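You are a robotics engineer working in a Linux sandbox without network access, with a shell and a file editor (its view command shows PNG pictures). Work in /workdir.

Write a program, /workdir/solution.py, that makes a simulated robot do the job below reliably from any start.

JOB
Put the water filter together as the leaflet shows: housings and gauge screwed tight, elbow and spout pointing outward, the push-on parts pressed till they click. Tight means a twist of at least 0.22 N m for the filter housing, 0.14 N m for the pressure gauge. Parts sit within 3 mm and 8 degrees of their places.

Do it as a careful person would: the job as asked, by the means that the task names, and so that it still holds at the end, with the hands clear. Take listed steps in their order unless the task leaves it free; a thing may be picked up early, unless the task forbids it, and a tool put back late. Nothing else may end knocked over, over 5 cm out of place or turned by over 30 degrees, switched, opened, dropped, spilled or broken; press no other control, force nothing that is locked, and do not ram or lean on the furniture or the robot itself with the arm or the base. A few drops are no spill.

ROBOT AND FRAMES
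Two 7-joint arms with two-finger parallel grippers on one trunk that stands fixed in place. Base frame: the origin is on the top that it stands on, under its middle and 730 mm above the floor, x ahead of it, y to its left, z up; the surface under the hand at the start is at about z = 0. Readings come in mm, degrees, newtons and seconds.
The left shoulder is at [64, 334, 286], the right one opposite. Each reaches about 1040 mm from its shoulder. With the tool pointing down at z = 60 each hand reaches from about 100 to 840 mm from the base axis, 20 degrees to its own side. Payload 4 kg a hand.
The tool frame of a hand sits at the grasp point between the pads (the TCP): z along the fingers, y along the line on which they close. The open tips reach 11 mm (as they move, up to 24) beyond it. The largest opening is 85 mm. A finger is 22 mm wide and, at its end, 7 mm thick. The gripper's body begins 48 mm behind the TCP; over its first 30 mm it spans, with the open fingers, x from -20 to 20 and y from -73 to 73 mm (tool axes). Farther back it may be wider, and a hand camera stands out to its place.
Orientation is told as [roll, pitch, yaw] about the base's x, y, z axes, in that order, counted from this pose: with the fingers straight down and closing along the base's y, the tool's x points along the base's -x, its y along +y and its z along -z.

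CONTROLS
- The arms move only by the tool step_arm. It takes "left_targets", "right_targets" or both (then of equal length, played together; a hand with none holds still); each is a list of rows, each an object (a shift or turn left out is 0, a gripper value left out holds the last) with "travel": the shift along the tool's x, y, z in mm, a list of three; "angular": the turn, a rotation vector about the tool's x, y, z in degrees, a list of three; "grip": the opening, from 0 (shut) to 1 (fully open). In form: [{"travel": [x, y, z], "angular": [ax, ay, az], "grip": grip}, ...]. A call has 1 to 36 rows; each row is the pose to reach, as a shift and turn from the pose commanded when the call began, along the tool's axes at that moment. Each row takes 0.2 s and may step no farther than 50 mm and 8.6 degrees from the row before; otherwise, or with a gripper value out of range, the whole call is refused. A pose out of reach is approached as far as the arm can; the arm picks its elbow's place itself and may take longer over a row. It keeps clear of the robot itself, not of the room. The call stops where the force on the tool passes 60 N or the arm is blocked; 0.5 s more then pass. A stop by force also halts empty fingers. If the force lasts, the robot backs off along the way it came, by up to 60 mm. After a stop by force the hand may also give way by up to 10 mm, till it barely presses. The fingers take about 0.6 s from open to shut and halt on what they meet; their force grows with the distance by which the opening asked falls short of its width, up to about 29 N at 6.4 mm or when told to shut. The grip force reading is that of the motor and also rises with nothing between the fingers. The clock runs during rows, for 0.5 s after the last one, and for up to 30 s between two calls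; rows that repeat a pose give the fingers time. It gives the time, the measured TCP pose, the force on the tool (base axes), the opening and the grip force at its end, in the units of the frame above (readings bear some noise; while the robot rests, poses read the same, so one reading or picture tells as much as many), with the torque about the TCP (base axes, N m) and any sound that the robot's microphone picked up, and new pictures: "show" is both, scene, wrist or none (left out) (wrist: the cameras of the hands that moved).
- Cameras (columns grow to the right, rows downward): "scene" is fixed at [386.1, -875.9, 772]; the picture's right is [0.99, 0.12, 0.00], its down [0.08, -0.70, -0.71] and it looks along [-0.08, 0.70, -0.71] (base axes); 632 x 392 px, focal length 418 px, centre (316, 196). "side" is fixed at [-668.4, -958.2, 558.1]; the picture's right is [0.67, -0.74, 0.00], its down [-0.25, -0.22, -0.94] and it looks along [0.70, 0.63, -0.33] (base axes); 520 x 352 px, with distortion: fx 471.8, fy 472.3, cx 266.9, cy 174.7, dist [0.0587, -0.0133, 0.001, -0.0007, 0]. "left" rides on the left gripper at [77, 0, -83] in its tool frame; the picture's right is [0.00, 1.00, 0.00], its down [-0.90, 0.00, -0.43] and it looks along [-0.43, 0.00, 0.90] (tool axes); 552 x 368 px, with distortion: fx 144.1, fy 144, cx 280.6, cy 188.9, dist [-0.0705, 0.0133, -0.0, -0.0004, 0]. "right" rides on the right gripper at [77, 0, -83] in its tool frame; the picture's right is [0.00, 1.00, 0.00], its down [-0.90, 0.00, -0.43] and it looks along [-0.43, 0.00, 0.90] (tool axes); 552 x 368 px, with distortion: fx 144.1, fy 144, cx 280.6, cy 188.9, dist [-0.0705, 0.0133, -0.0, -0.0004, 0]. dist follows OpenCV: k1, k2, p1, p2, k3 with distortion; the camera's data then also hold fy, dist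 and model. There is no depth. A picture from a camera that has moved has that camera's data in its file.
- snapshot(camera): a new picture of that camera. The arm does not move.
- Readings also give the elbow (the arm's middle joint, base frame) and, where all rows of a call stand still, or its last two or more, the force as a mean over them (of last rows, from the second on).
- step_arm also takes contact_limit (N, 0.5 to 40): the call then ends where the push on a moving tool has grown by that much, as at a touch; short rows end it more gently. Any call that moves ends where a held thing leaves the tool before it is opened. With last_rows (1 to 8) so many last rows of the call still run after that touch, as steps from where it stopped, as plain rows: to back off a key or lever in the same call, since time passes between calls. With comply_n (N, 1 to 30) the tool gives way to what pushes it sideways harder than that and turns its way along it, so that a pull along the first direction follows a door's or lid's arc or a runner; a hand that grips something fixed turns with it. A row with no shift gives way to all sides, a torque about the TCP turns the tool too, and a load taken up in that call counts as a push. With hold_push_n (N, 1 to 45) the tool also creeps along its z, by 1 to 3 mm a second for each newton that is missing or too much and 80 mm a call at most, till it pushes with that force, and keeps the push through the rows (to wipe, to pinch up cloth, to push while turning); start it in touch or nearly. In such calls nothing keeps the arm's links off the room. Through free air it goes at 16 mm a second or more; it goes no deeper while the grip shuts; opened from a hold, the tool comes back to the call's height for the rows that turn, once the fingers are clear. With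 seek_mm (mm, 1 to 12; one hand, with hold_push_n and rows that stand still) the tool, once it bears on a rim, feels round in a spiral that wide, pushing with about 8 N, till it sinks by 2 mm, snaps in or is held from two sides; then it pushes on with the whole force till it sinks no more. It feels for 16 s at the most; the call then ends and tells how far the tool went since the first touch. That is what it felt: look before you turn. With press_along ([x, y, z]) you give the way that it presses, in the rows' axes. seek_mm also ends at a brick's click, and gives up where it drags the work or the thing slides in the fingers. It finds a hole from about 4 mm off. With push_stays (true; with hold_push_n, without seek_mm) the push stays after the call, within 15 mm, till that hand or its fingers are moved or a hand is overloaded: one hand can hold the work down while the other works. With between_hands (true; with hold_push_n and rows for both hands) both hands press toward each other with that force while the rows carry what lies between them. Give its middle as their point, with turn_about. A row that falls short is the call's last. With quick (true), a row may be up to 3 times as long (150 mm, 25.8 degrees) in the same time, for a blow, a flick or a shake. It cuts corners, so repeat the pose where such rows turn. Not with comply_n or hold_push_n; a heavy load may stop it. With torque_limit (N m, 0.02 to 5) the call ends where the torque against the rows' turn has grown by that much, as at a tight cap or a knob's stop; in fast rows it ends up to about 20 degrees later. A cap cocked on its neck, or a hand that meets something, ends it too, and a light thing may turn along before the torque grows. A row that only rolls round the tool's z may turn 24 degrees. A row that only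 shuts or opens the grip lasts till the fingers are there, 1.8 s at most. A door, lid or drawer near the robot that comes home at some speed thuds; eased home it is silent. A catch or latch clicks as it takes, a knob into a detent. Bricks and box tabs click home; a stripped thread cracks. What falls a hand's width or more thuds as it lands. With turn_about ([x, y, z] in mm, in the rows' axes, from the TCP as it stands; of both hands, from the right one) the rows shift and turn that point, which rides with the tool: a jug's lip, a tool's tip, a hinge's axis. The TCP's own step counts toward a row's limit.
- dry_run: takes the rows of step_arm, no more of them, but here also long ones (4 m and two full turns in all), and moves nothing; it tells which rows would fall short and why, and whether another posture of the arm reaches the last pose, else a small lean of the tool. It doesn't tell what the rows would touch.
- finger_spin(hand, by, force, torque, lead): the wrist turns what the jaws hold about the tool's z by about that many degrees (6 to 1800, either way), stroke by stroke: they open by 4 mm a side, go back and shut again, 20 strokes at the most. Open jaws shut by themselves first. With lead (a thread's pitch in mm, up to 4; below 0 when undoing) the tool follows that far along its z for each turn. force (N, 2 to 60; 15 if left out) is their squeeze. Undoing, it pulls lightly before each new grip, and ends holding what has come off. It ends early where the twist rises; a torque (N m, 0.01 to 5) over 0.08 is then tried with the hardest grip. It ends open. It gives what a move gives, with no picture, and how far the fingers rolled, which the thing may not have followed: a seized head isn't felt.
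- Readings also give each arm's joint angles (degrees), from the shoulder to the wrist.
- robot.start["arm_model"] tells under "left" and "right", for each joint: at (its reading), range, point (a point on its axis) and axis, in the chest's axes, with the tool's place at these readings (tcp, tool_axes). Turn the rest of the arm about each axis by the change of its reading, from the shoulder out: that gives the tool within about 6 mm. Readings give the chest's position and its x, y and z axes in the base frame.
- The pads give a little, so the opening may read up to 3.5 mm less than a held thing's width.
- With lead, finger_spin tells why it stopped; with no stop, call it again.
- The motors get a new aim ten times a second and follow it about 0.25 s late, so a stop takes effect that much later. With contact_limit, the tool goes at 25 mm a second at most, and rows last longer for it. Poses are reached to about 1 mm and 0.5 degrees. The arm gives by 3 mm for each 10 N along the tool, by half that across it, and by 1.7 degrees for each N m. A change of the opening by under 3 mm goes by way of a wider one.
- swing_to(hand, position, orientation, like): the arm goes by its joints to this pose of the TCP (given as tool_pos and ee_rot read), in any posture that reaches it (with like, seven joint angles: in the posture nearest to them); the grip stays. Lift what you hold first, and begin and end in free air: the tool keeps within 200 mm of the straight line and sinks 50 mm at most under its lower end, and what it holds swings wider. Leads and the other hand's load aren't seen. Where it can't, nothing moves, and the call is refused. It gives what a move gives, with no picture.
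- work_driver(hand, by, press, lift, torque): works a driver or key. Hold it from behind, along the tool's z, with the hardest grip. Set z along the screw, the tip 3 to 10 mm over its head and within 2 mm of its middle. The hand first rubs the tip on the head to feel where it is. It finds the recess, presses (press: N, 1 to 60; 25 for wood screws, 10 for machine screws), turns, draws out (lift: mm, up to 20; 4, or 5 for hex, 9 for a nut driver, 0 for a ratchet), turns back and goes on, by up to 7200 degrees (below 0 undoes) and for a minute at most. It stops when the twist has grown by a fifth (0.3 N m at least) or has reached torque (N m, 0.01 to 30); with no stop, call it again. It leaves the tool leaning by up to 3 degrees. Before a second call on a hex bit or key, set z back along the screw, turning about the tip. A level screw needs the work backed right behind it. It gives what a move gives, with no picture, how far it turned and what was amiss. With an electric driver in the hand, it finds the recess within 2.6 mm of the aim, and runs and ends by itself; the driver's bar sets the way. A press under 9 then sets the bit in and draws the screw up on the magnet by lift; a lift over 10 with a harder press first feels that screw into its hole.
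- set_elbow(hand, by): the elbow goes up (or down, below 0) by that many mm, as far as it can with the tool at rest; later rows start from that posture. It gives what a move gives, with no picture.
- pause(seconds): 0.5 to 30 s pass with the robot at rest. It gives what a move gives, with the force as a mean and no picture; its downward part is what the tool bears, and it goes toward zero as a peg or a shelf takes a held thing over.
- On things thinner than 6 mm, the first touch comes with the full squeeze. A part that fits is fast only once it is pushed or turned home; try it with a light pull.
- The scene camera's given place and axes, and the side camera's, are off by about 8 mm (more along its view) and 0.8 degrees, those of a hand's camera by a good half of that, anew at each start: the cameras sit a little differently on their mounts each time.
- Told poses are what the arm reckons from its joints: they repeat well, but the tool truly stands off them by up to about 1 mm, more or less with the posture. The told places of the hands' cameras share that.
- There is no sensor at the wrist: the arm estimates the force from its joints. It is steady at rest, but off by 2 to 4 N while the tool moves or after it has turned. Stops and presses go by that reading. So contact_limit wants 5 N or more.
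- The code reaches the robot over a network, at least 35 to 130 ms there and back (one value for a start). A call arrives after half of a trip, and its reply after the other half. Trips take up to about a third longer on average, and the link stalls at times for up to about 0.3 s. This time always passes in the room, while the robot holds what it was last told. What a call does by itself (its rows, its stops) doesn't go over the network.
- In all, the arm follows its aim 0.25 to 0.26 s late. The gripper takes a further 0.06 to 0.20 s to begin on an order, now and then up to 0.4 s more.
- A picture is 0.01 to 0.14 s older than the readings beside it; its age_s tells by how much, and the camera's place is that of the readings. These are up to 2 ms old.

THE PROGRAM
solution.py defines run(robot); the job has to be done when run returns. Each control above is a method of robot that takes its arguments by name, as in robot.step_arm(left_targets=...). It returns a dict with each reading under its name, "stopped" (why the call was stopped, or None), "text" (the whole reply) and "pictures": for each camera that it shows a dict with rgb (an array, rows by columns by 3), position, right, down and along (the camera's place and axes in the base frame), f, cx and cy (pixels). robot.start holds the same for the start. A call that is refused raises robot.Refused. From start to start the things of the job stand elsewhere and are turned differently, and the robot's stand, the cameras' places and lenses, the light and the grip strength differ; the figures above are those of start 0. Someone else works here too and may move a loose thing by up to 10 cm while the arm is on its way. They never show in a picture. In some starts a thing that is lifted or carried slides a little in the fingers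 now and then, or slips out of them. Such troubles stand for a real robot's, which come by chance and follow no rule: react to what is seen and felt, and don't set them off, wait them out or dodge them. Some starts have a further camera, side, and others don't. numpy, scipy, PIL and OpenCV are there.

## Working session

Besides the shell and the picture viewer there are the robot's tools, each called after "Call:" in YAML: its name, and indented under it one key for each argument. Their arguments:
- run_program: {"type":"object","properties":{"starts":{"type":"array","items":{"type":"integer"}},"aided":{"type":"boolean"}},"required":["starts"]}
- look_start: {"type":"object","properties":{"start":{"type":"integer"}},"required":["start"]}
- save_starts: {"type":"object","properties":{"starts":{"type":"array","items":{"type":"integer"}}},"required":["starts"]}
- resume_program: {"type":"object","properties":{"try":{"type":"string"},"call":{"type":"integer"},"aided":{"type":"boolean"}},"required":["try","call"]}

Start 0 reads:
clock: 0.0
left_tool_pos: [376.2, 14.3, 277.1]
left_ee_rot: [-0.1, 0.0, 0.3]
left_force: [0.0, 0.0, 0.0]
left_ft_torque: [0.0, 0.0, 0.0]
left_gripper_width: 85.1
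left_gripper_force: 0.0
left_joint angles: [41.7, 20.5, -4.4, 86.8, 1.6, 72.7, 133.5]
left_elbow: [173.1, 236.1, 680.0]
right_tool_pos: [504.9, -435.1, 334.6]
right_ee_rot: [0.0, 0.0, 0.1]
right_force: [0.0, 0.0, 0.0]
right_ft_torque: [0.0, 0.0, 0.0]
right_gripper_width: 85.1
right_gripper_force: 0.0
right_joint angles: [24.3, 27.7, 62.5, 78.1, -24.4, 88.3, -143.9]
right_elbow: [247.2, -255.3, 656.1]
chest position: [-0.0, -0.1, 285.8]
chest axes: [[1.0, 0.0004, 0.0], [-0.0004, 1.0, 0.0], [0.0, 0.0, 1.0]]
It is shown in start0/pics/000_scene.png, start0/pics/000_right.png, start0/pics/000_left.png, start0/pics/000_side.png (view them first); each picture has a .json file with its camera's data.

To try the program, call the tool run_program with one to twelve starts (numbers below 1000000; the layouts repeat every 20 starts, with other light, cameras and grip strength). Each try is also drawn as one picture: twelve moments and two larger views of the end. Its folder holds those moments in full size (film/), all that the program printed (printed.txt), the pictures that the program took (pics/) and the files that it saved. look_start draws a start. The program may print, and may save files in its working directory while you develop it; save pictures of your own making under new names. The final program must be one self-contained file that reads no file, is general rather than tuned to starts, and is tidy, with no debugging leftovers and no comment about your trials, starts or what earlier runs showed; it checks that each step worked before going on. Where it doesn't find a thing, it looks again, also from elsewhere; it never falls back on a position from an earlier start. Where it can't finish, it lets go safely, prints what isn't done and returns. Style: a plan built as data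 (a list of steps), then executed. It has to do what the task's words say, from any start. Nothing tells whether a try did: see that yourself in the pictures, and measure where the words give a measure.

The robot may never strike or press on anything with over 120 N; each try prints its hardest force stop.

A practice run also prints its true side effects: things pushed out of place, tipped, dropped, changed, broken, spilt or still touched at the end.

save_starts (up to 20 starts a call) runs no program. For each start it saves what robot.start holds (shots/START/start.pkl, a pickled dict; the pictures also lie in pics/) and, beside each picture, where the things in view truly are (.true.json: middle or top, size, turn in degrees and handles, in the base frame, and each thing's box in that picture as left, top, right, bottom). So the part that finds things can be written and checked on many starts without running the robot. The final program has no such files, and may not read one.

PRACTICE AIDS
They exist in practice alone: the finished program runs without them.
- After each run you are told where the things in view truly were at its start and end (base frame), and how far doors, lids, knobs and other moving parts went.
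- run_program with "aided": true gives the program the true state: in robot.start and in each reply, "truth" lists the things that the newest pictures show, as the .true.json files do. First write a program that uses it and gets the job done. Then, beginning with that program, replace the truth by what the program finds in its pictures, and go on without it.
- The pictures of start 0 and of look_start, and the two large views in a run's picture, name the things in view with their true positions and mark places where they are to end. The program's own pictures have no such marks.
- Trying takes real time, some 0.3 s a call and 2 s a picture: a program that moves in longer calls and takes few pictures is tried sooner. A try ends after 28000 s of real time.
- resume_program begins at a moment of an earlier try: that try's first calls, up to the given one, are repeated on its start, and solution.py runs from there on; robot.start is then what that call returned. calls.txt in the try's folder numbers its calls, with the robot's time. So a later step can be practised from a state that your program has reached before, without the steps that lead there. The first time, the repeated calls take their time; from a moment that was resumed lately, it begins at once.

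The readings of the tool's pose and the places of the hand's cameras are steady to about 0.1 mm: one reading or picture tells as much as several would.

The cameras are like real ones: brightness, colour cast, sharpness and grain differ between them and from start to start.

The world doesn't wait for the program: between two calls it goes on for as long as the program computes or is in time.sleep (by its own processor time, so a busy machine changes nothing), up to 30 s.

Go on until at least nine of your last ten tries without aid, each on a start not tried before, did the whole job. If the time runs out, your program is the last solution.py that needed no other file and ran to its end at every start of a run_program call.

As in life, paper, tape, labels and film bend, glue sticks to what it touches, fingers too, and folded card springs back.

```bash
cd /workdir && ls -laR . | head -60 && cat start0/pics/*.json | head -150; nproc; free -g; python3 -c "import cv2, scipy, numpy; print(cv2.__version__, scipy.__version__, numpy.__version__)"
```

```text
.:
total 16
drwxr-xr-x  4 agent agent 4096 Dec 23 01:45 .
drwxr-xr-x 22 root  root  4096 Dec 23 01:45 ..
drwxr-xr-x  2 agent agent 4096 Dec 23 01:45 pics
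drwxr-xr-x  3 agent agent 4096 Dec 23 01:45 start0

./pics:
total 8
drwxr-xr-x 2 agent agent 4096 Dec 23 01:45 .
drwxr-xr-x 4 agent agent 4096 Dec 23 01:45 ..

./start0:
total 12
drwxr-xr-x 3 agent agent 4096 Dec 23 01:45 .
drwxr-xr-x 4 agent agent 4096 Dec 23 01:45 ..
drwxr-xr-x 2 agent agent 4096 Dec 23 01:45 pics

./start0/pics:
total 1312
drwxr-xr-x 2 agent agent   4096 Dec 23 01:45 .
drwxr-xr-x 3 agent agent   4096 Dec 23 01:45 ..
-rw-r--r-- 1 agent agent    269 Jan  1  1970 000_left.json
-rw-r--r-- 1 agent agent 330901 Jan  1  1970 000_left.png
-rw-r--r-- 1 agent agent    270 Jan  1  1970 000_right.json
-rw-r--r-- 1 agent agent 327274 Jan  1  1970 000_right.png
-rw-r--r-- 1 agent agent    194 Jan  1  1970 000_scene.json
-rw-r--r-- 1 agent agent 373586 Jan  1  1970 000_scene.png
-rw-r--r-- 1 agent agent    273 Jan  1  1970 000_side.json
-rw-r--r-- 1 agent agent 278628 Jan  1  1970 000_side.png
{"position": [301.0, 14.3, 360.4], "right": [-0.0055, 1.0, -0.0004], "down": [0.9031, 0.0051, 0.4293], "along": [0.4293, 0.0019, -0.9031], "f": 144.1, "cx": 280.6, "cy": 188.9, "fy": 144.0, "dist": [-0.0705, 0.0133, -0.0, -0.0004, 0], "model": "radial", "age_s": 0.024}{"position": [428.6, -435.5, 417.4], "right": [-0.0013, 1.0, 0.0001], "down": [0.9029, 0.0011, 0.4299], "along": [0.4299, 0.0007, -0.9029], "f": 144.1, "cx": 280.6, "cy": 188.9, "fy": 144.0, "dist": [-0.0705, 0.0133, -0.0, -0.0004, 0], "model": "radial", "age_s": 0.031}{"position": [386.1, -875.9, 772.0], "right": [0.9933, 0.1158, 0.0], "down": [0.0819, -0.7025, -0.7069], "along": [-0.0819, 0.7022, -0.7073], "f": 418.0, "cx": 316.0, "cy": 196.0, "age_s": 0.05}{"position": [-668.4, -958.2, 558.1], "right": [0.6699, -0.7424, 0.0], "down": [-0.2471, -0.223, -0.943], "along": [0.7001, 0.6317, -0.3329], "f": 471.8, "cx":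 266.9, "cy": 174.7, "fy": 472.3, "dist": [0.0587, -0.0133, 0.001, -0.0007, 0], "model": "radial", "age_s": 0.048}2
               total        used        free      shared  buff/cache   available
Mem:               3           0           3           0           0           3
Swap:              0           0           0
4.12.0 1.16.1 2.3.5
```

View /workdir/start0/pics/000_scene.png

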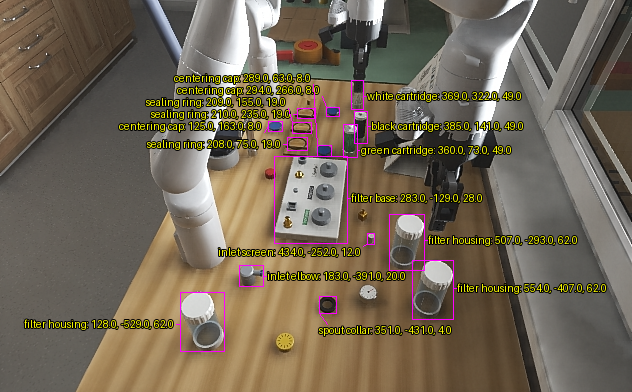

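View /workdir/start0/pics/000_right.png

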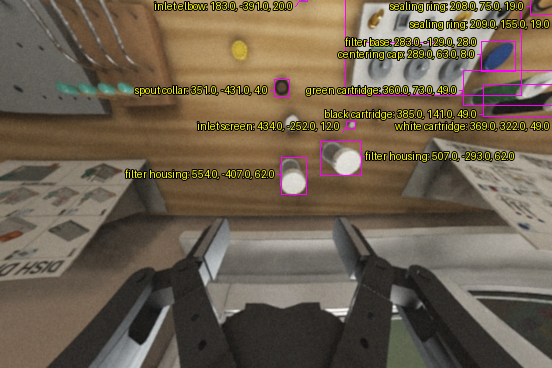

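View /workdir/start0/pics/000_left.png

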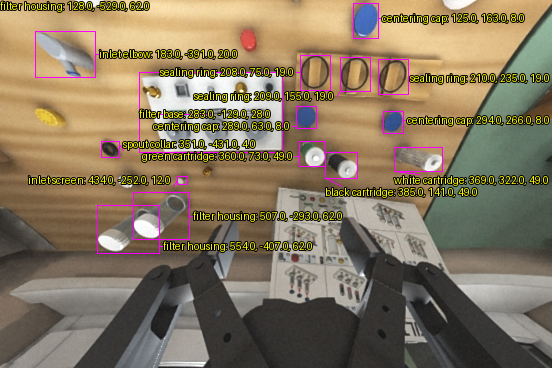

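View /workdir/start0/pics/000_side.png

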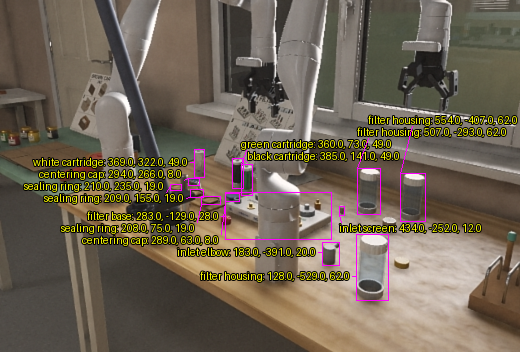

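Call:
save_starts:
  starts: [0,1,2,3,4,5,6,7,8,9,10,11,12,13,14,15,16,17,18,19]

```text
shots/0: start.pkl, pics/000_scene.true.json, pics/000_right.true.json, pics/000_left.true.json, pics/000_side.true.json
shots/1: start.pkl, pics/000_scene.true.json, pics/000_right.true.json, pics/000_left.true.json, pics/000_side.true.json
shots/2: start.pkl, pics/000_scene.true.json, pics/000_right.true.json, pics/000_left.true.json, pics/000_side.true.json
shots/3: start.pkl, pics/000_scene.true.json, pics/000_right.true.json, pics/000_left.true.json, pics/000_side.true.json
shots/4: start.pkl, pics/000_scene.true.json, pics/000_right.true.json, pics/000_left.true.json, pics/000_side.true.json
shots/5: start.pkl, pics/000_scene.true.json, pics/000_right.true.json, pics/000_left.true.json, pics/000_side.true.json
shots/6: start.pkl, pics/000_scene.true.json, pics/000_right.true.json, pics/000_left.true.json, pics/000_side.true.json
shots/7: start.pkl, pics/000_scene.true.json, pics/000_right.true.json, pics/000_left.true.json, pics/000_side.true.json
shots/8: start.pkl, pics/000_scene.true.json, pics/000_right.true.json, pics/000_left.true.json, pics/000_side.true.json
shots/9: start.pkl, pics/000_scene.true.json, pics/000_right.true.json, pics/000_left.true.json, pics/000_side.true.json
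shots/10: start.pkl, pics/000_scene.true.json, pics/000_right.true.json, pics/000_left.true.json, pics/000_side.true.json
shots/11: start.pkl, pics/000_scene.true.json, pics/000_right.true.json, pics/000_left.true.json, pics/000_side.true.json
shots/12: start.pkl, pics/000_scene.true.json, pics/000_right.true.json, pics/000_left.true.json, pics/000_side.true.json
shots/13: start.pkl, pics/000_scene.true.json, pics/000_right.true.json, pics/000_left.true.json, pics/000_side.true.json
shots/14: start.pkl, pics/000_scene.true.json, pics/000_right.true.json, pics/000_left.true.json, pics/000_side.true.json
shots/15: start.pkl, pics/000_scene.true.json, pics/000_right.true.json, pics/000_left.true.json, pics/000_side.true.json
shots/16: start.pkl, pics/000_scene.true.json, pics/000_right.true.json, pics/000_left.true.json, pics/000_side.true.json
shots/17: start.pkl, pics/000_scene.true.json, pics/000_right.true.json, pics/000_left.true.json, pics/000_side.true.json
shots/18: start.pkl, pics/000_scene.true.json, pics/000_right.true.json, pics/000_left.true.json, pics/000_side.true.json
shots/19: start.pkl, pics/000_scene.true.json, pics/000_right.true.json, pics/000_left.true.json, pics/000_side.true.json
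```

```bash
cd /workdir && ls shots/0 shots/0/pics; for c in scene left; do python3 -c "
import json;d=json.load(open('shots/0/pics/000_$c.true.json'))
print(type(d))
if isinstance(d,dict):
    for k,v in d.items():
        if isinstance(v,list):
            print(k)
            for x in v: print('  ',x)
        else: print(k,v)
else:
    for x in d: print(x)
"; done; python3 -c "
import pickle;d=pickle.load(open('shots/0/start.pkl','rb'))
for k,v in d.items():
    if k=='pictures':
        for c,p in v.items(): print(c,{a:(b if a!='rgb' else b.shape) for a,b in p.items()})
    else: print(k,':',v)
"
```

```text
shots/0:
pics
start.pkl

shots/0/pics:
000_left.json
000_left.png
000_left.true.json
000_right.json
000_right.png
000_right.true.json
000_scene.json
000_scene.png
000_scene.true.json
000_side.json
000_side.png
000_side.true.json
<class 'dict'>
time_s 0.0
things
   {'name': 'filter base', 'centre': [283.0, -129.0, 28.0], 'size': [280.0, 150.0, 55.0], 'yaw': -90.0, 'tilt': 0, 'foot_top_z': [0.0, 55.0], 'box': [274, 156, 347, 243]}
   {'name': 'sealing ring', 'centre': [210.0, 235.0, 19.0], 'size': [56.0, 56.0, 4.0], 'yaw': 89.0, 'tilt': 0, 'foot_top_z': [17.0, 21.0], 'box': [297, 108, 314, 118]}
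   {'name': 'white cartridge', 'centre': [369.0, 322.0, 49.0], 'size': [36.0, 36.0, 98.0], 'yaw': 127.0, 'tilt': 0, 'foot_top_z': [0.0, 98.0], 'box': [351, 80, 363, 109]}
   {'name': 'centering cap', 'centre': [125.0, 163.0, 8.0], 'size': [43.0, 43.0, 15.0], 'yaw': 114.0, 'tilt': 0, 'foot_top_z': [0.0, 15.0], 'box': [268, 121, 282, 131]}
   {'name': 'sealing ring', 'centre': [209.0, 155.0, 19.0], 'size': [56.0, 56.0, 4.0], 'yaw': 89.0, 'tilt': 0, 'foot_top_z': [17.0, 21.0], 'box': [292, 122, 311, 133]}
   {'name': 'black cartridge', 'centre': [385.0, 141.0, 49.0], 'size': [36.0, 36.0, 98.0], 'yaw': 9.0, 'tilt': 0, 'foot_top_z': [0.0, 98.0], 'box': [354, 111, 367, 143]}
   {'name': 'centering cap', 'centre': [294.0, 266.0, 8.0], 'size': [43.0, 43.0, 15.0], 'yaw': -4.0, 'tilt': 0, 'foot_top_z': [0.0, 15.0], 'box': [326, 107, 339, 116]}
   {'name': 'sealing ring', 'centre': [208.0, 75.0, 19.0], 'size': [56.0, 56.0, 4.0], 'yaw': 89.0, 'tilt': 0, 'foot_top_z': [17.0, 21.0], 'box': [287, 137, 307, 150]}
   {'name': 'green cartridge', 'centre': [360.0, 73.0, 49.0], 'size': [36.0, 36.0, 98.0], 'yaw': -62.0, 'tilt': 0, 'foot_top_z': [0.0, 98.0], 'box': [343, 124, 357, 157]}
   {'name': 'centering cap', 'centre': [289.0, 63.0, 8.0], 'size': [43.0, 43.0, 15.0], 'yaw': 12.0, 'tilt': 0, 'foot_top_z': [0.0, 15.0], 'box': [317, 145, 331, 156]}
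   {'name': 'inlet screen', 'centre': [434.0, -252.0, 12.0], 'size': [14.0, 14.0, 24.0], 'yaw': 129.0, 'tilt': 0, 'foot_top_z': [0.0, 24.0], 'box': [367, 233, 374, 244]}
   {'name': 'spout collar', 'centre': [351.0, -431.0, 4.0], 'size': [36.0, 36.0, 8.0], 'yaw': 11.0, 'tilt': 0, 'foot_top_z': [0.0, 8.0], 'box': [319, 296, 336, 313]}
   {'name': 'filter housing', 'centre': [507.0, -293.0, 62.0], 'size': [56.0, 56.0, 124.0], 'yaw': -7.0, 'tilt': 0, 'foot_top_z': [0.0, 124.0], 'box': [389, 214, 424, 270]}
   {'name': 'filter housing', 'centre': [554.0, -407.0, 62.0], 'size': [56.0, 56.0, 124.0], 'yaw': 14.0, 'tilt': 0, 'foot_top_z': [0.0, 124.0], 'box': [412, 260, 453, 319]}
   {'name': 'filter housing', 'centre': [128.0, -529.0, 62.0], 'size': [56.0, 56.0, 124.0], 'yaw': -110.0, 'tilt': 0, 'foot_top_z': [0.0, 124.0], 'box': [180, 292, 224, 351]}
   {'name': 'inlet elbow', 'centre': [183.0, -391.0, 20.0], 'size': [50.0, 31.0, 40.0], 'yaw': -178.0, 'tilt': 0, 'foot_top_z': [0.0, 40.0], 'box': [239, 265, 263, 286]}
<class 'dict'>
time_s 0.0
things
   {'name': 'filter base', 'centre': [283.0, -129.0, 28.0], 'size': [280.0, 150.0, 55.0], 'yaw': -90.0, 'tilt': 0, 'foot_top_z': [0.0, 55.0], 'box': [139, 72, 282, 152]}
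   {'name': 'sealing ring', 'centre': [210.0, 235.0, 19.0], 'size': [56.0, 56.0, 4.0], 'yaw': 89.0, 'tilt': 0, 'foot_top_z': [17.0, 21.0], 'box': [378, 59, 408, 94]}
   {'name': 'white cartridge', 'centre': [369.0, 322.0, 49.0], 'size': [36.0, 36.0, 98.0], 'yaw': 127.0, 'tilt': 0, 'foot_top_z': [0.0, 98.0], 'box': [394, 147, 442, 171]}
   {'name': 'centering cap', 'centre': [125.0, 163.0, 8.0], 'size': [43.0, 43.0, 15.0], 'yaw': 114.0, 'tilt': 0, 'foot_top_z': [0.0, 15.0], 'box': [353, 3, 378, 38]}
   {'name': 'sealing ring', 'centre': [209.0, 155.0, 19.0], 'size': [56.0, 56.0, 4.0], 'yaw': 89.0, 'tilt': 0, 'foot_top_z': [17.0, 21.0], 'box': [340, 57, 370, 91]}
   {'name': 'black cartridge', 'centre': [385.0, 141.0, 49.0], 'size': [36.0, 36.0, 98.0], 'yaw': 9.0, 'tilt': 0, 'foot_top_z': [0.0, 98.0], 'box': [325, 152, 357, 178]}
   {'name': 'centering cap', 'centre': [294.0, 266.0, 8.0], 'size': [43.0, 43.0, 15.0], 'yaw': -4.0, 'tilt': 0, 'foot_top_z': [0.0, 15.0], 'box': [383, 111, 403, 133]}
   {'name': 'sealing ring', 'centre': [208.0, 75.0, 19.0], 'size': [56.0, 56.0, 4.0], 'yaw': 89.0, 'tilt': 0, 'foot_top_z': [17.0, 21.0], 'box': [300, 55, 330, 90]}
   {'name': 'green cartridge', 'centre': [360.0, 73.0, 49.0], 'size': [36.0, 36.0, 98.0], 'yaw': -62.0, 'tilt': 0, 'foot_top_z': [0.0, 98.0], 'box': [299, 141, 325, 166]}
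   {'name': 'centering cap', 'centre': [289.0, 63.0, 8.0], 'size': [43.0, 43.0, 15.0], 'yaw': 12.0, 'tilt': 0, 'foot_top_z': [0.0, 15.0], 'box': [296, 106, 316, 128]}
   {'name': 'inlet screen', 'centre': [434.0, -252.0, 12.0], 'size': [14.0, 14.0, 24.0], 'yaw': 129.0, 'tilt': 0, 'foot_top_z': [0.0, 24.0], 'box': [177, 176, 187, 184]}
   {'name': 'spout collar', 'centre': [351.0, -431.0, 4.0], 'size': [36.0, 36.0, 8.0], 'yaw': 11.0, 'tilt': 0, 'foot_top_z': [0.0, 8.0], 'box': [101, 141, 119, 157]}
   {'name': 'filter housing', 'centre': [507.0, -293.0, 62.0], 'size': [56.0, 56.0, 124.0], 'yaw': -7.0, 'tilt': 0, 'foot_top_z': [0.0, 124.0], 'box': [133, 192, 189, 239]}
   {'name': 'filter housing', 'centre': [554.0, -407.0, 62.0], 'size': [56.0, 56.0, 124.0], 'yaw': 14.0, 'tilt': 0, 'foot_top_z': [0.0, 124.0], 'box': [97, 205, 159, 253]}
   {'name': 'filter housing', 'centre': [128.0, -529.0, 62.0], 'size': [56.0, 56.0, 124.0], 'yaw': -110.0, 'tilt': 0, 'foot_top_z': [0.0, 124.0], 'box': [-64, -25, -9, 35]}
   {'name': 'inlet elbow', 'centre': [183.0, -391.0, 20.0], 'size': [50.0, 31.0, 40.0], 'yaw': -178.0, 'tilt': 0, 'foot_top_z': [0.0, 40.0], 'box': [35, 31, 95, 77]}
stopped : None
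text : clock: 0.0
left_tool_pos: [376.2, 14.3, 277.1]
left_ee_rot: [-0.1, 0.0, 0.3]
left_force: [0.0, 0.0, 0.0]
left_ft_torque: [0.0, 0.0, 0.0]
left_gripper_width: 85.1
left_gripper_force: 0.0
left_joint angles: [41.7, 20.5, -4.4, 86.8, 1.6, 72.7, 133.5]
left_elbow: [173.1, 236.1, 680.0]
right_tool_pos: [504.9, -435.1, 334.6]
right_ee_rot: [0.0, 0.0, 0.1]
right_force: [0.0, 0.0, 0.0]
right_ft_torque: [0.0, 0.0, 0.0]
right_gripper_width: 85.1
right_gripper_force: 0.0
right_joint angles: [24.3, 27.7, 62.5, 78.1, -24.4, 88.3, -143.9]
right_elbow: [247.2, -255.3, 656.1]
chest position: [-0.0, -0.1, 285.8]
chest axes: [[1.0, 0.0004, 0.0], [-0.0004, 1.0, 0.0], [0.0, 0.0, 1.0]]
clock : 0.0
left_tool_pos : [376.2, 14.3, 277.1]
left_ee_rot : [-0.1, 0.0, 0.3]
left_force : [0.0, 0.0, 0.0]
left_ft_torque : [0.0, 0.0, 0.0]
left_gripper_width : 85.1
left_gripper_force : 0.0
left_joint angles : [41.7, 20.5, -4.4, 86.8, 1.6, 72.7, 133.5]
left_elbow : [173.1, 236.1, 680.0]
right_tool_pos : [504.9, -435.1, 334.6]
right_ee_rot : [0.0, 0.0, 0.1]
right_force : [0.0, 0.0, 0.0]
right_ft_torque : [0.0, 0.0, 0.0]
right_gripper_width : 85.1
right_gripper_force : 0.0
right_joint angles : [24.3, 27.7, 62.5, 78.1, -24.4, 88.3, -143.9]
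right_elbow : [247.2, -255.3, 656.1]
chest position : [-0.0, -0.1, 285.8]
chest axes : [[1.0, 0.0004, 0.0], [-0.0004, 1.0, 0.0], [0.0, 0.0, 1.0]]
scene {'position': array([ 386.1, -875.9,  772. ]), 'right': array([0.9933, 0.1158, 0.    ]), 'down': array([ 0.0819, -0.7025, -0.7069]), 'along': array([-0.0819,  0.7022, -0.7073]), 'f': 418.0, 'cx': 316.0, 'cy': 196.0, 'age_s': 0.05, 'rgb': (392, 632, 3)}
right {'position': array([ 428.6, -435.5,  417.4]), 'right': array([-1.3e-03,  1.0e+00,  1.0e-04]), 'down': array([0.9029, 0.0011, 0.4299]), 'along': array([ 4.299e-01,  7.000e-04, -9.029e-01]), 'f': 144.1, 'cx': 280.6, 'cy': 188.9, 'fy': 144.0, 'dist': array([-0.0705,  0.0133, -0.    , -0.0004,  0.    ]), 'model': 'radial', 'age_s': 0.031, 'rgb': (368, 552, 3)}
left {'position': array([301. ,  14.3, 360.4]), 'right': array([-5.5e-03,  1.0e+00, -4.0e-04]), 'down': array([0.9031, 0.0051, 0.4293]), 'along': array([ 0.4293,  0.0019, -0.9031]), 'f': 144.1, 'cx': 280.6, 'cy': 188.9, 'fy': 144.0, 'dist': array([-0.0705,  0.0133, -0.    , -0.0004,  0.    ]), 'model': 'radial', 'age_s': 0.024, 'rgb': (368, 552, 3)}
side {'position': array([-668.4, -958.2,  558.1]), 'right': array([ 0.6699, -0.7424,  0.    ]), 'down': array([-0.2471, -0.223 , -0.943 ]), 'along': array([ 0.7001,  0.6317, -0.3329]), 'f': 471.8, 'cx': 266.9, 'cy': 174.7, 'fy': 472.3, 'dist': array([ 0.0587, -0.0133,  0.001 , -0.0007,  0.    ]), 'model': 'radial', 'age_s': 0.048, 'rgb': (352, 520, 3)}
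arm_model : {'left': {'at': [41.68, 20.53, -4.39, 86.8, 1.57, 72.68, 133.46], 'range': [[-175.0, 175.0], [-126.0, 126.0], [-175.0, 175.0], [2.0, 145.0], [-175.0, 175.0], [-117.0, 117.0], [-175.0, 175.0]], 'point': [[60.0, 330.0, -128.3], [63.6, 334.0, 0.0], [122.9, 289.7, 197.0], [173.5, 236.2, 394.2], [306.5, 87.9, 332.5], [376.3, 14.7, 301.1], [376.2, 14.4, 133.6]], 'axis': [[0.0, 0.0, -1.0], [0.6649, 0.7469, 0.0], [0.262, -0.2332, 0.9365], [0.7165, 0.6971, -0.0268], [0.6601, -0.69, -0.2969], [0.7224, 0.6915, -0.0007], [0.0001, -0.0011, -1.0]], 'slides': [False, False, False, False, False, False, False], 'tcp': [376.2, 14.3, -8.4], 'tool_axes': [[-1.0, -0.0051, -0.0001], [-0.0051, 1.0, -0.0011], [0.0001, -0.0011, -1.0]]}, 'right': {'at': [24.25, 27.73, 62.48, 78.12, -24.39, 88.34, -143.95], 'range': [[-175.0, 175.0], [-126.0, 126.0], [-175.0, 175.0], [2.0, 145.0], [-175.0, 175.0], [-117.0, 117.0], [-175.0, 175.0]], 'point': [[60.0, -330.0, -128.3], [62.2, -334.9, 0.0], [154.1, -300.5, 186.3], [246.7, -255.6, 369.8], [418.6, -373.3, 361.3], [504.3, -435.4, 358.3], [504.5, -435.3, 190.9]], 'axis': [[0.0, 0.0, 1.0], [-0.4107, 0.9118, 0.0], [-0.4242, -0.1911, -0.8852], [0.526, 0.7437, -0.4126], [-0.8087, 0.5876, 0.0282], [0.5878, 0.809, 0.0001], [-0.0006, 0.0003, 1.0]], 'slides': [False, False, False, False, False, False, False], 'tcp': [504.6, -435.3, 48.8], 'tool_axes': [[-1.0, -0.0009, -0.0006], [-0.0009, 1.0, -0.0003], [0.0006, -0.0003, -1.0]]}}
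```

```bash
cd /workdir && mkdir -p tmp && python3 -c "
from PIL import Image
for c in ['scene','left','right','side']:
    im=Image.open(f'shots/0/pics/000_{c}.png'); im.resize((im.width*3,im.height*3),Image.LANCZOS).save(f'tmp/{c}.png')
"
```

```text
(no output)
```

View /workdir/tmp/scene.png

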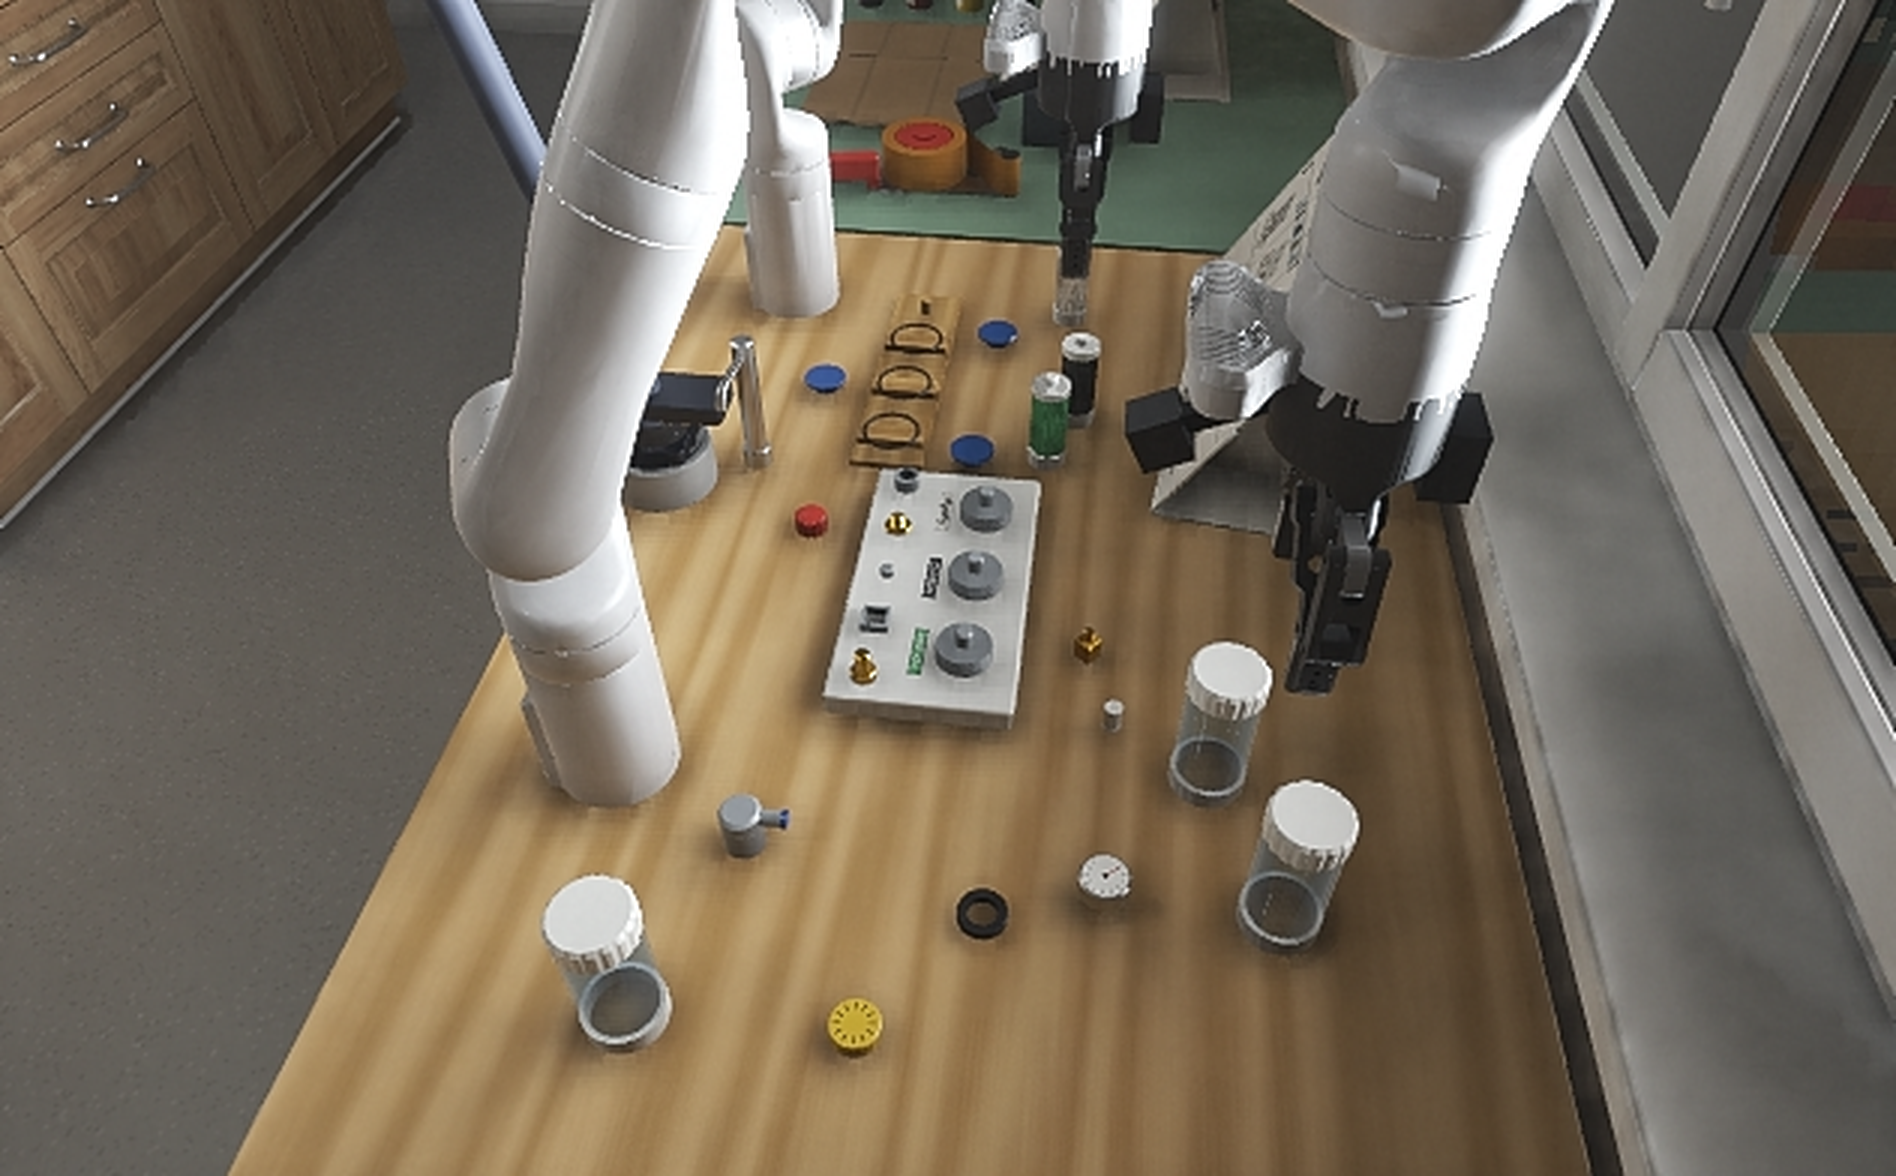

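View /workdir/tmp/left.png

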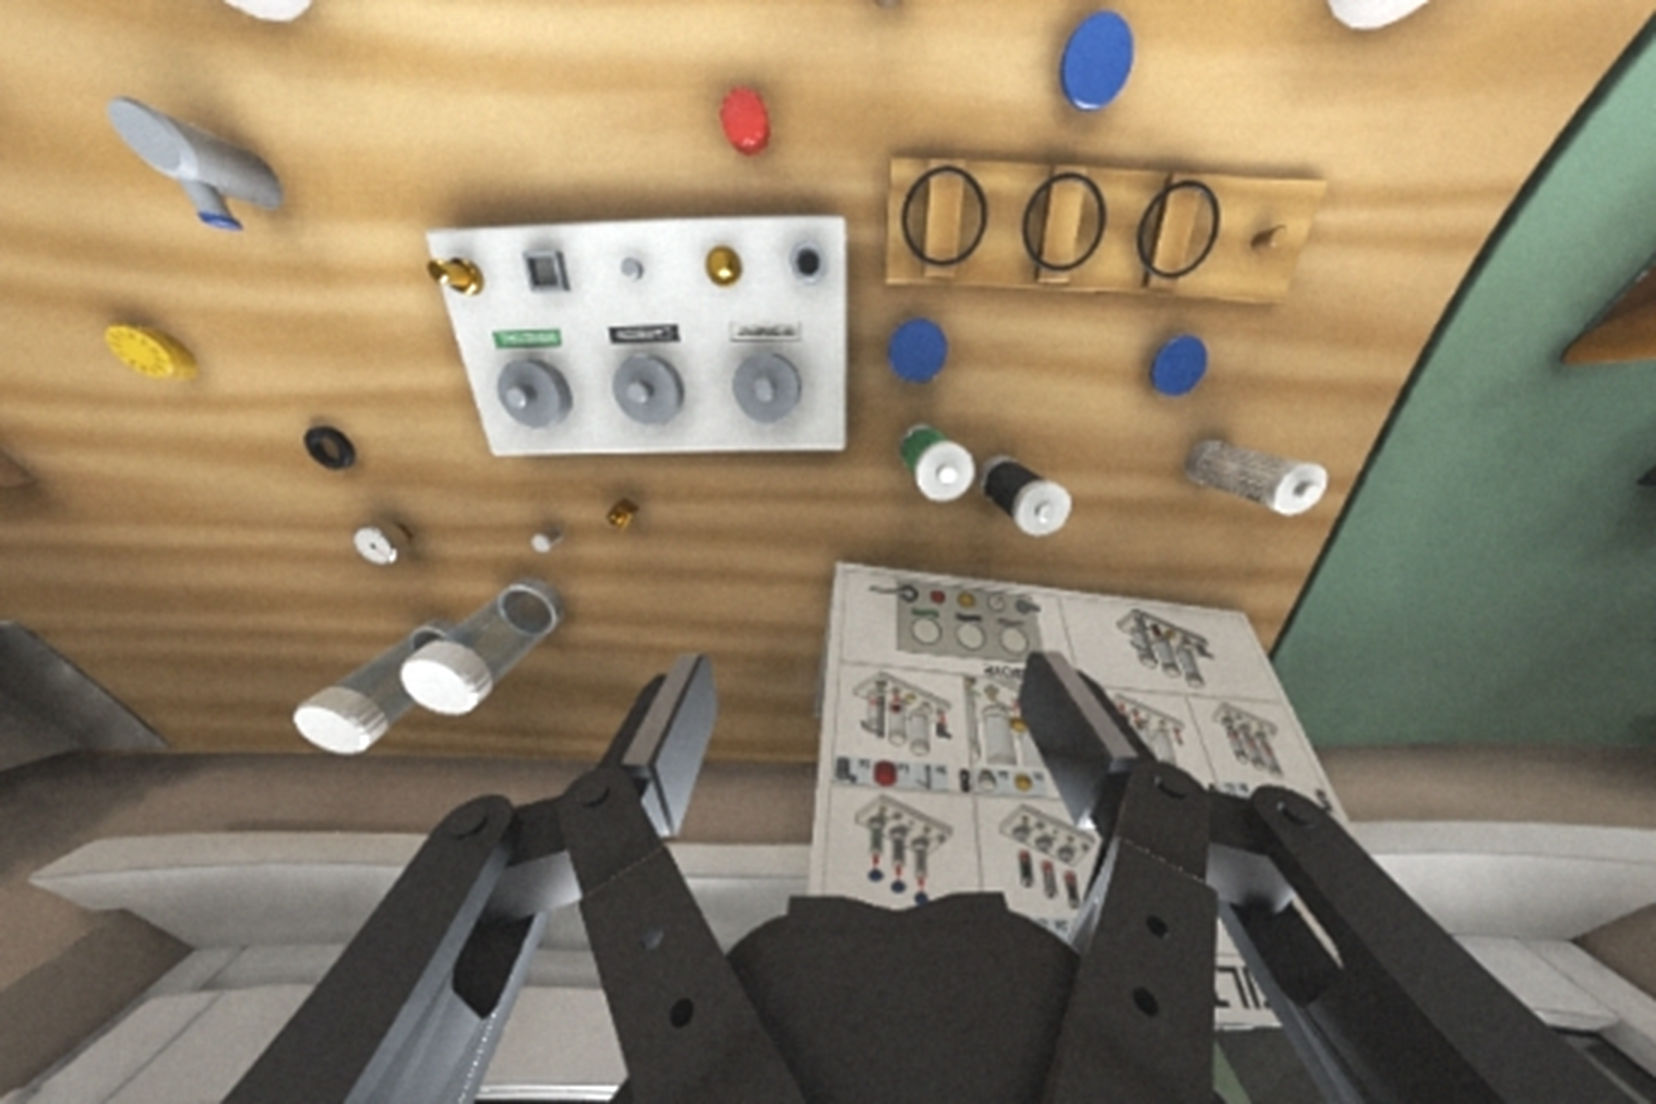

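```bash
cd /workdir && python3 -c "
import json,pickle,glob
for s in range(20):
    d=pickle.load(open(f'shots/{s}/start.pkl','rb'))
    print('==',s,d['left_tool_pos'],d['left_ee_rot'],d['right_tool_pos'],d['right_ee_rot'],d['chest position'],[(c,p['rgb'].shape[:2],round(p['f'])) for c,p in d['pictures'].items()],d['pictures']['scene']['position'])
    seen={}
    for f in glob.glob(f'shots/{s}/pics/*.true.json'):
        for t in json.load(open(f))['things']:
            seen[(t['name'],tuple(t['centre']))]=t
    print('; '.join(f\"{k[0].split()[-1] if 'cart' not in k[0] else k[0].split()[0]} {int(k[1][0])},{int(k[1][1])}\"+(f' y{t[\"yaw\"]:.0f}' if 'base' in k[0] or 'elbow' in k[0] else '') for k,t in sorted(seen.items())))
"
python3 -c "
from PIL import Image
for k in range(2):
    W=Image.new('RGB',(640*3,400*3))
    for i in range(9):
        im=Image.open(f'shots/{1+k*9+i}/pics/000_scene.png'); im.thumbnail((640,400)); W.paste(im,(640*(i%3),400*(i//3)))
    W.save(f'tmp/m{k}.png')
"
```

```text
== 0 [376.2, 14.3, 277.1] [-0.1, 0.0, 0.3] [504.9, -435.1, 334.6] [0.0, 0.0, 0.1] [-0.0, -0.1, 285.8] [('scene', (392, 632), 418), ('right', (368, 552), 144), ('left', (368, 552), 144), ('side', (352, 520), 472)] [ 386.1 -875.9  772. ]
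black 385,141; cap 125,163; cap 289,63; cap 294,266; base 283,-129 y-90; housing 128,-529; housing 507,-293; housing 554,-407; green 360,73; elbow 183,-391 y-178; screen 434,-252; ring 208,75; ring 209,155; ring 210,235; collar 351,-431; white 369,322
== 1 [352.0, 498.2, 357.3] [0.1, 0.0, 0.0] [370.4, 67.0, 336.8] [0.1, 0.1, 0.0] [-0.1, -0.0, 285.8] [('scene', (392, 632), 382), ('right', (368, 552), 144), ('left', (368, 552), 144), ('side', (352, 520), 472)] [ 577.6 -621.1  853. ]
black 364,489; cap 73,444; cap 298,364; cap 507,169; base 242,66 y86; housing 313,-209; housing 426,-391; housing 473,69; green 362,276; elbow 388,-152 y-109; screen 173,-208; ring 212,286; ring 212,366; ring 212,446; collar 64,-104; white 399,404
== 2 [414.8, 627.9, 266.1] [0.0, 0.0, 0.0] [450.4, 91.3, 290.6] [0.0, 0.0, 0.0] [0.1, 0.0, 285.9] [('scene', (392, 632), 538), ('right', (368, 552), 144), ('left', (368, 552), 144), ('side', (352, 520), 292)] [-606.8 1047.7 1491.4]
black 374,483; cap 87,596; cap 130,406; cap 427,322; base 254,132 y-88; housing 85,-87; housing 324,-60; housing 346,-204; green 370,404; elbow 490,106 y0; gauge 461,-98; ring 217,389; ring 222,469; ring 227,548; collar 165,-298; white 401,236
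== 3 [374.9, -33.4, 280.3] [-0.1, -0.1, -0.1] [415.9, -492.9, 345.2] [0.0, 0.0, 0.0] [0.1, 0.1, 285.8] [('scene', (392, 632), 426), ('right', (368, 552), 144), ('left', (368, 552), 144), ('side', (352, 520), 472)] [ 220.7 -886.8  822.7]
black 366,-9; cap 329,104; cap 335,182; cap 363,-78; base 335,-209 y-7; housing 74,-440; housing 315,-408; housing 403,-363; green 237,-58; elbow 180,-479 y87; screen 133,-235; ring 148,104; ring 151,24; ring 155,-56; collar 164,-371; white 258,61
== 4 [542.9, -29.2, 281.3] [0.1, 0.0, 0.1] [389.1, -543.5, 303.6] [0.0, 0.0, 0.0] [0.1, 0.0, 285.7] [('scene', (392, 632), 464), ('right', (368, 552), 144), ('left', (368, 552), 144), ('side', (352, 520), 302)] [1226.  -775.7  694.8]
black 484,-528; cap 381,-329; cap 600,-490; cap 809,-242; base 532,-127 y179; housing 109,-209; housing 231,-332; housing 376,46; green 468,-446; elbow 315,126 y-40; screen 365,-267; ring 660,-364; ring 718,-419; ring 776,-474; collar 110,-7; white 538,-573
== 5 [483.3, 399.5, 339.4] [0.0, 0.0, 0.0] [375.6, 7.6, 303.4] [-0.1, 0.1, 0.1] [-0.1, 0.2, 285.9] [('scene', (392, 632), 474), ('right', (368, 552), 144), ('left', (368, 552), 144), ('side', (352, 520), 310)] [-350.   697.4  807.5]
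black 353,236; cap 16,134; cap 316,327; cap 444,42; base 255,30 y-90; housing 187,-296; housing 351,-308; housing 441,-114; green 447,-36; elbow 153,-156 y143; screen 381,153; ring 202,284; ring 205,364; ring 208,444; collar 239,-175; white 96,65
== 6 [460.0, 480.6, 256.2] [-0.1, -0.1, 0.2] [373.9, 37.2, 339.6] [0.0, 0.0, 0.0] [-0.0, -0.1, 285.7] [('scene', (392, 632), 392), ('right', (368, 552), 144), ('left', (368, 552), 144), ('side', (352, 520), 472)] [-123.8  806.4  977.9]
black -19,418; cap 33,693; cap 57,489; cap 297,551; base 278,245 y-90; housing 64,193; housing 254,-38; housing 417,347; green 434,259; elbow 471,141 y98; screen 377,-18; ring 217,580; ring 217,660; ring 218,500; collar 219,27; white 514,363
== 7 [489.5, 236.9, 298.6] [0.0, 0.0, 0.0] [501.5, -208.3, 249.2] [0.1, 0.2, -0.1] [-0.0, 0.0, 285.9] [('scene', (392, 632), 431), ('right', (368, 552), 144), ('left', (368, 552), 144), ('side', (352, 520), 472)] [ 395.9 -894.4  654.4]
black 52,204; cap 294,251; cap 303,324; cap 320,416; base 188,-82 y-85; housing 410,-494; housing 447,-48; housing 467,-261; green 387,138; elbow 26,-115 y-129; screen 414,-299; ring 161,147; ring 162,227; ring 164,307; collar -25,-242; white 324,14
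== 8 [385.4, 505.2, 349.2] [0.0, 0.0, 0.0] [451.7, 83.3, 266.9] [0.0, 0.0, 0.1] [0.2, 0.1, 285.9] [('scene', (392, 632), 398), ('right', (368, 552), 144), ('left', (368, 552), 144), ('side', (352, 520), 397)] [ 612.1 -585.4  849. ]
black 18,244; cap 108,412; cap 422,451; cap 525,105; base 269,72 y-93; housing 99,-228; housing 275,-144; housing 283,-421; green 422,319; elbow 386,42 y-93; screen 378,-143; ring 259,466; ring 267,386; ring 276,307; collar 144,6; white 428,112
== 9 [430.1, 456.3, 355.3] [0.0, 0.0, 0.0] [370.3, 62.2, 339.7] [0.1, -0.1, -0.3] [-0.0, 0.1, 285.7] [('scene', (392, 632), 388), ('right', (368, 552), 144), ('left', (368, 552), 144), ('side', (352, 520), 472)] [-144.2 -369.7 1062.2]
black 296,477; cap 133,441; cap 368,151; cap 394,348; base 231,170 y-96; housing 74,-153; housing 281,-308; housing 326,-52; green 380,232; elbow 437,-39 y174; screen 459,272; ring 212,386; ring 212,466; ring 212,546; collar 390,-148; white 416,417
== 10 [444.9, 115.1, 323.5] [0.0, 0.1, -0.1] [424.7, -178.6, 335.5] [0.1, -0.2, 0.0] [0.2, -0.1, 285.8] [('scene', (392, 632), 538), ('right', (368, 552), 144), ('left', (368, 552), 144), ('side', (352, 520), 450)] [-411.9  638.2 1165.5]
black 312,311; cap 98,27; cap 327,146; cap 400,-132; base 255,-120 y-90; housing 27,-503; housing 303,-338; housing 502,-547; green 428,88; elbow 154,-418 y80; screen 338,-440; ring 196,233; ring 200,153; ring 203,73; collar 139,-193; white 323,61
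== 11 [435.4, 650.2, 289.9] [0.0, 0.0, 0.0] [373.0, 49.4, 295.1] [0.1, 0.0, 0.0] [0.1, -0.1, 285.9] [('scene', (392, 632), 538), ('right', (368, 552), 144), ('left', (368, 552), 144), ('side', (352, 520), 348)] [-531.7 1106.2  838.9]
black 441,454; cap 114,131; cap 421,607; cap 427,354; base 255,148 y-88; housing 135,-52; housing 334,-62; housing 400,135; green 399,241; elbow 32,-167 y-7; screen 88,71; ring 200,532; ring 201,452; ring 202,372; collar 126,-156; white 311,354
== 12 [406.5, 457.0, 287.7] [0.1, 0.0, 0.0] [374.9, 26.8, 289.1] [0.0, 0.0, 0.0] [0.1, -0.2, 285.8] [('scene', (392, 632), 411), ('right', (368, 552), 144), ('left', (368, 552), 144), ('side', (352, 520), 472)] [ -55.1 1242.   735.7]
black 422,838; cap 71,559; cap 345,757; cap 523,518; base 246,484 y-89; housing 340,150; housing 348,60; housing 498,126; green 66,849; elbow 414,439 y164; screen 102,492; ring 229,849; ring 239,769; ring 249,690; collar 350,281; white 393,522
== 13 [516.3, 457.7, 278.4] [0.0, 0.0, -0.1] [373.5, -44.4, 314.3] [0.0, 0.0, 0.0] [-0.0, -0.1, 285.8] [('scene', (392, 632), 514), ('right', (368, 552), 144), ('left', (368, 552), 144), ('side', (352, 520), 430)] [-325.1 -590.4 1205.5]
black 105,568; cap 336,548; cap 397,308; cap 406,416; base 334,128 y177; housing 0,-119; housing 228,-46; housing 505,-334; green 108,135; elbow 382,-34 y-84; screen 68,-78; ring 212,286; ring 212,366; ring 212,446; collar 154,-377; white 340,429
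== 14 [371.6, -58.8, 327.5] [0.0, 0.0, 0.0] [391.1, -489.5, 334.1] [0.1, 0.1, 0.0] [0.0, 0.0, 285.8] [('scene', (392, 632), 538), ('right', (368, 552), 144), ('left', (368, 552), 144), ('side', (352, 520), 472)] [1141.9  319.6  932.5]
black 455,-806; cap 67,-685; cap 287,-962; cap 406,-708; base 240,-464 y91; housing 112,-240; housing 205,-154; housing 416,-347; green 112,-755; elbow 100,-444 y-129; screen 253,-277; ring 193,-866; ring 193,-786; ring 193,-706; collar 154,-6; white 388,-555
== 15 [492.9, 509.9, 330.2] [0.0, -0.1, 0.1] [373.3, 45.1, 311.0] [-0.1, 0.1, 0.0] [-0.1, 0.1, 286.1] [('scene', (392, 632), 451), ('right', (368, 552), 144), ('left', (368, 552), 144), ('side', (352, 520), 375)] [-269.  1345.5  814.9]
black 398,790; cap 307,1022; cap 319,783; cap 324,897; base 212,571 y-83; housing 288,370; housing 363,494; housing 497,451; green 348,697; elbow 207,286 y63; screen 441,177; ring 212,786; ring 212,866; ring 212,946; collar 398,341; white 443,985
== 16 [69.7, 805.7, 253.6] [0.0, 0.0, 0.0] [374.9, 36.3, 269.0] [0.1, 0.0, 0.0] [-0.1, 0.0, 285.9] [('scene', (392, 632), 430), ('right', (368, 552), 144), ('left', (368, 552), 144), ('side', (352, 520), 376)] [  85.7 1319.1  903.2]
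black 295,975; cap 330,772; cap 443,689; cap 449,811; base 246,644 y3; housing 146,424; housing 279,338; housing 282,468; green 338,875; elbow 262,239 y-61; screen 381,536; ring 205,941; ring 208,861; ring 212,781; collar 94,216; white 369,1049
== 17 [433.7, 587.0, 275.3] [0.0, 0.0, 0.1] [375.1, 30.3, 350.5] [0.0, 0.0, 0.0] [0.0, -0.1, 285.6] [('scene', (392, 632), 428), ('right', (368, 552), 144), ('left', (368, 552), 144), ('side', (352, 520), 400)] [  91.  1132.9  793.6]
black 425,420; cap 64,439; cap 131,546; cap 396,642; base 238,265 y-87; housing 137,-69; housing 324,22; housing 516,186; green 459,300; elbow 408,218 y-105; screen 362,-130; ring 215,483; ring 216,563; ring 217,643; collar 188,-182; white 305,574
== 18 [423.4, 476.1, 297.4] [0.0, 0.0, 0.0] [376.3, 1.5, 330.3] [0.0, 0.0, 0.0] [-0.1, -0.0, 285.7] [('scene', (392, 632), 538), ('right', (368, 552), 144), ('left', (368, 552), 144), ('side', (352, 520), 413)] [-616.3 1241.4  850. ]
black 339,758; cap 276,929; cap 321,659; cap 393,627; base 243,367 y-88; housing 237,26; housing 393,279; housing 564,210; green 274,567; elbow 420,362 y96; screen 154,-1; ring 101,553; ring 103,633; ring 104,713; collar 55,166; white 411,425
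== 19 [385.4, 582.8, 356.3] [0.1, -0.1, -0.1] [371.0, 61.4, 326.1] [0.0, 0.0, 0.0] [0.0, -0.2, 285.7] [('scene', (392, 632), 440), ('right', (368, 552), 144), ('left', (368, 552), 144), ('side', (352, 520), 459)] [  10.3 1024.9  804.7]
black 270,724; cap 44,453; cap 387,148; cap 433,224; base 255,180 y-90; housing 220,-179; housing 421,-21; housing 457,-273; green 25,244; elbow 478,153 y-28; screen 353,-101; ring 225,380; ring 229,460; ring 233,540; collar 320,-17; white 318,452
```

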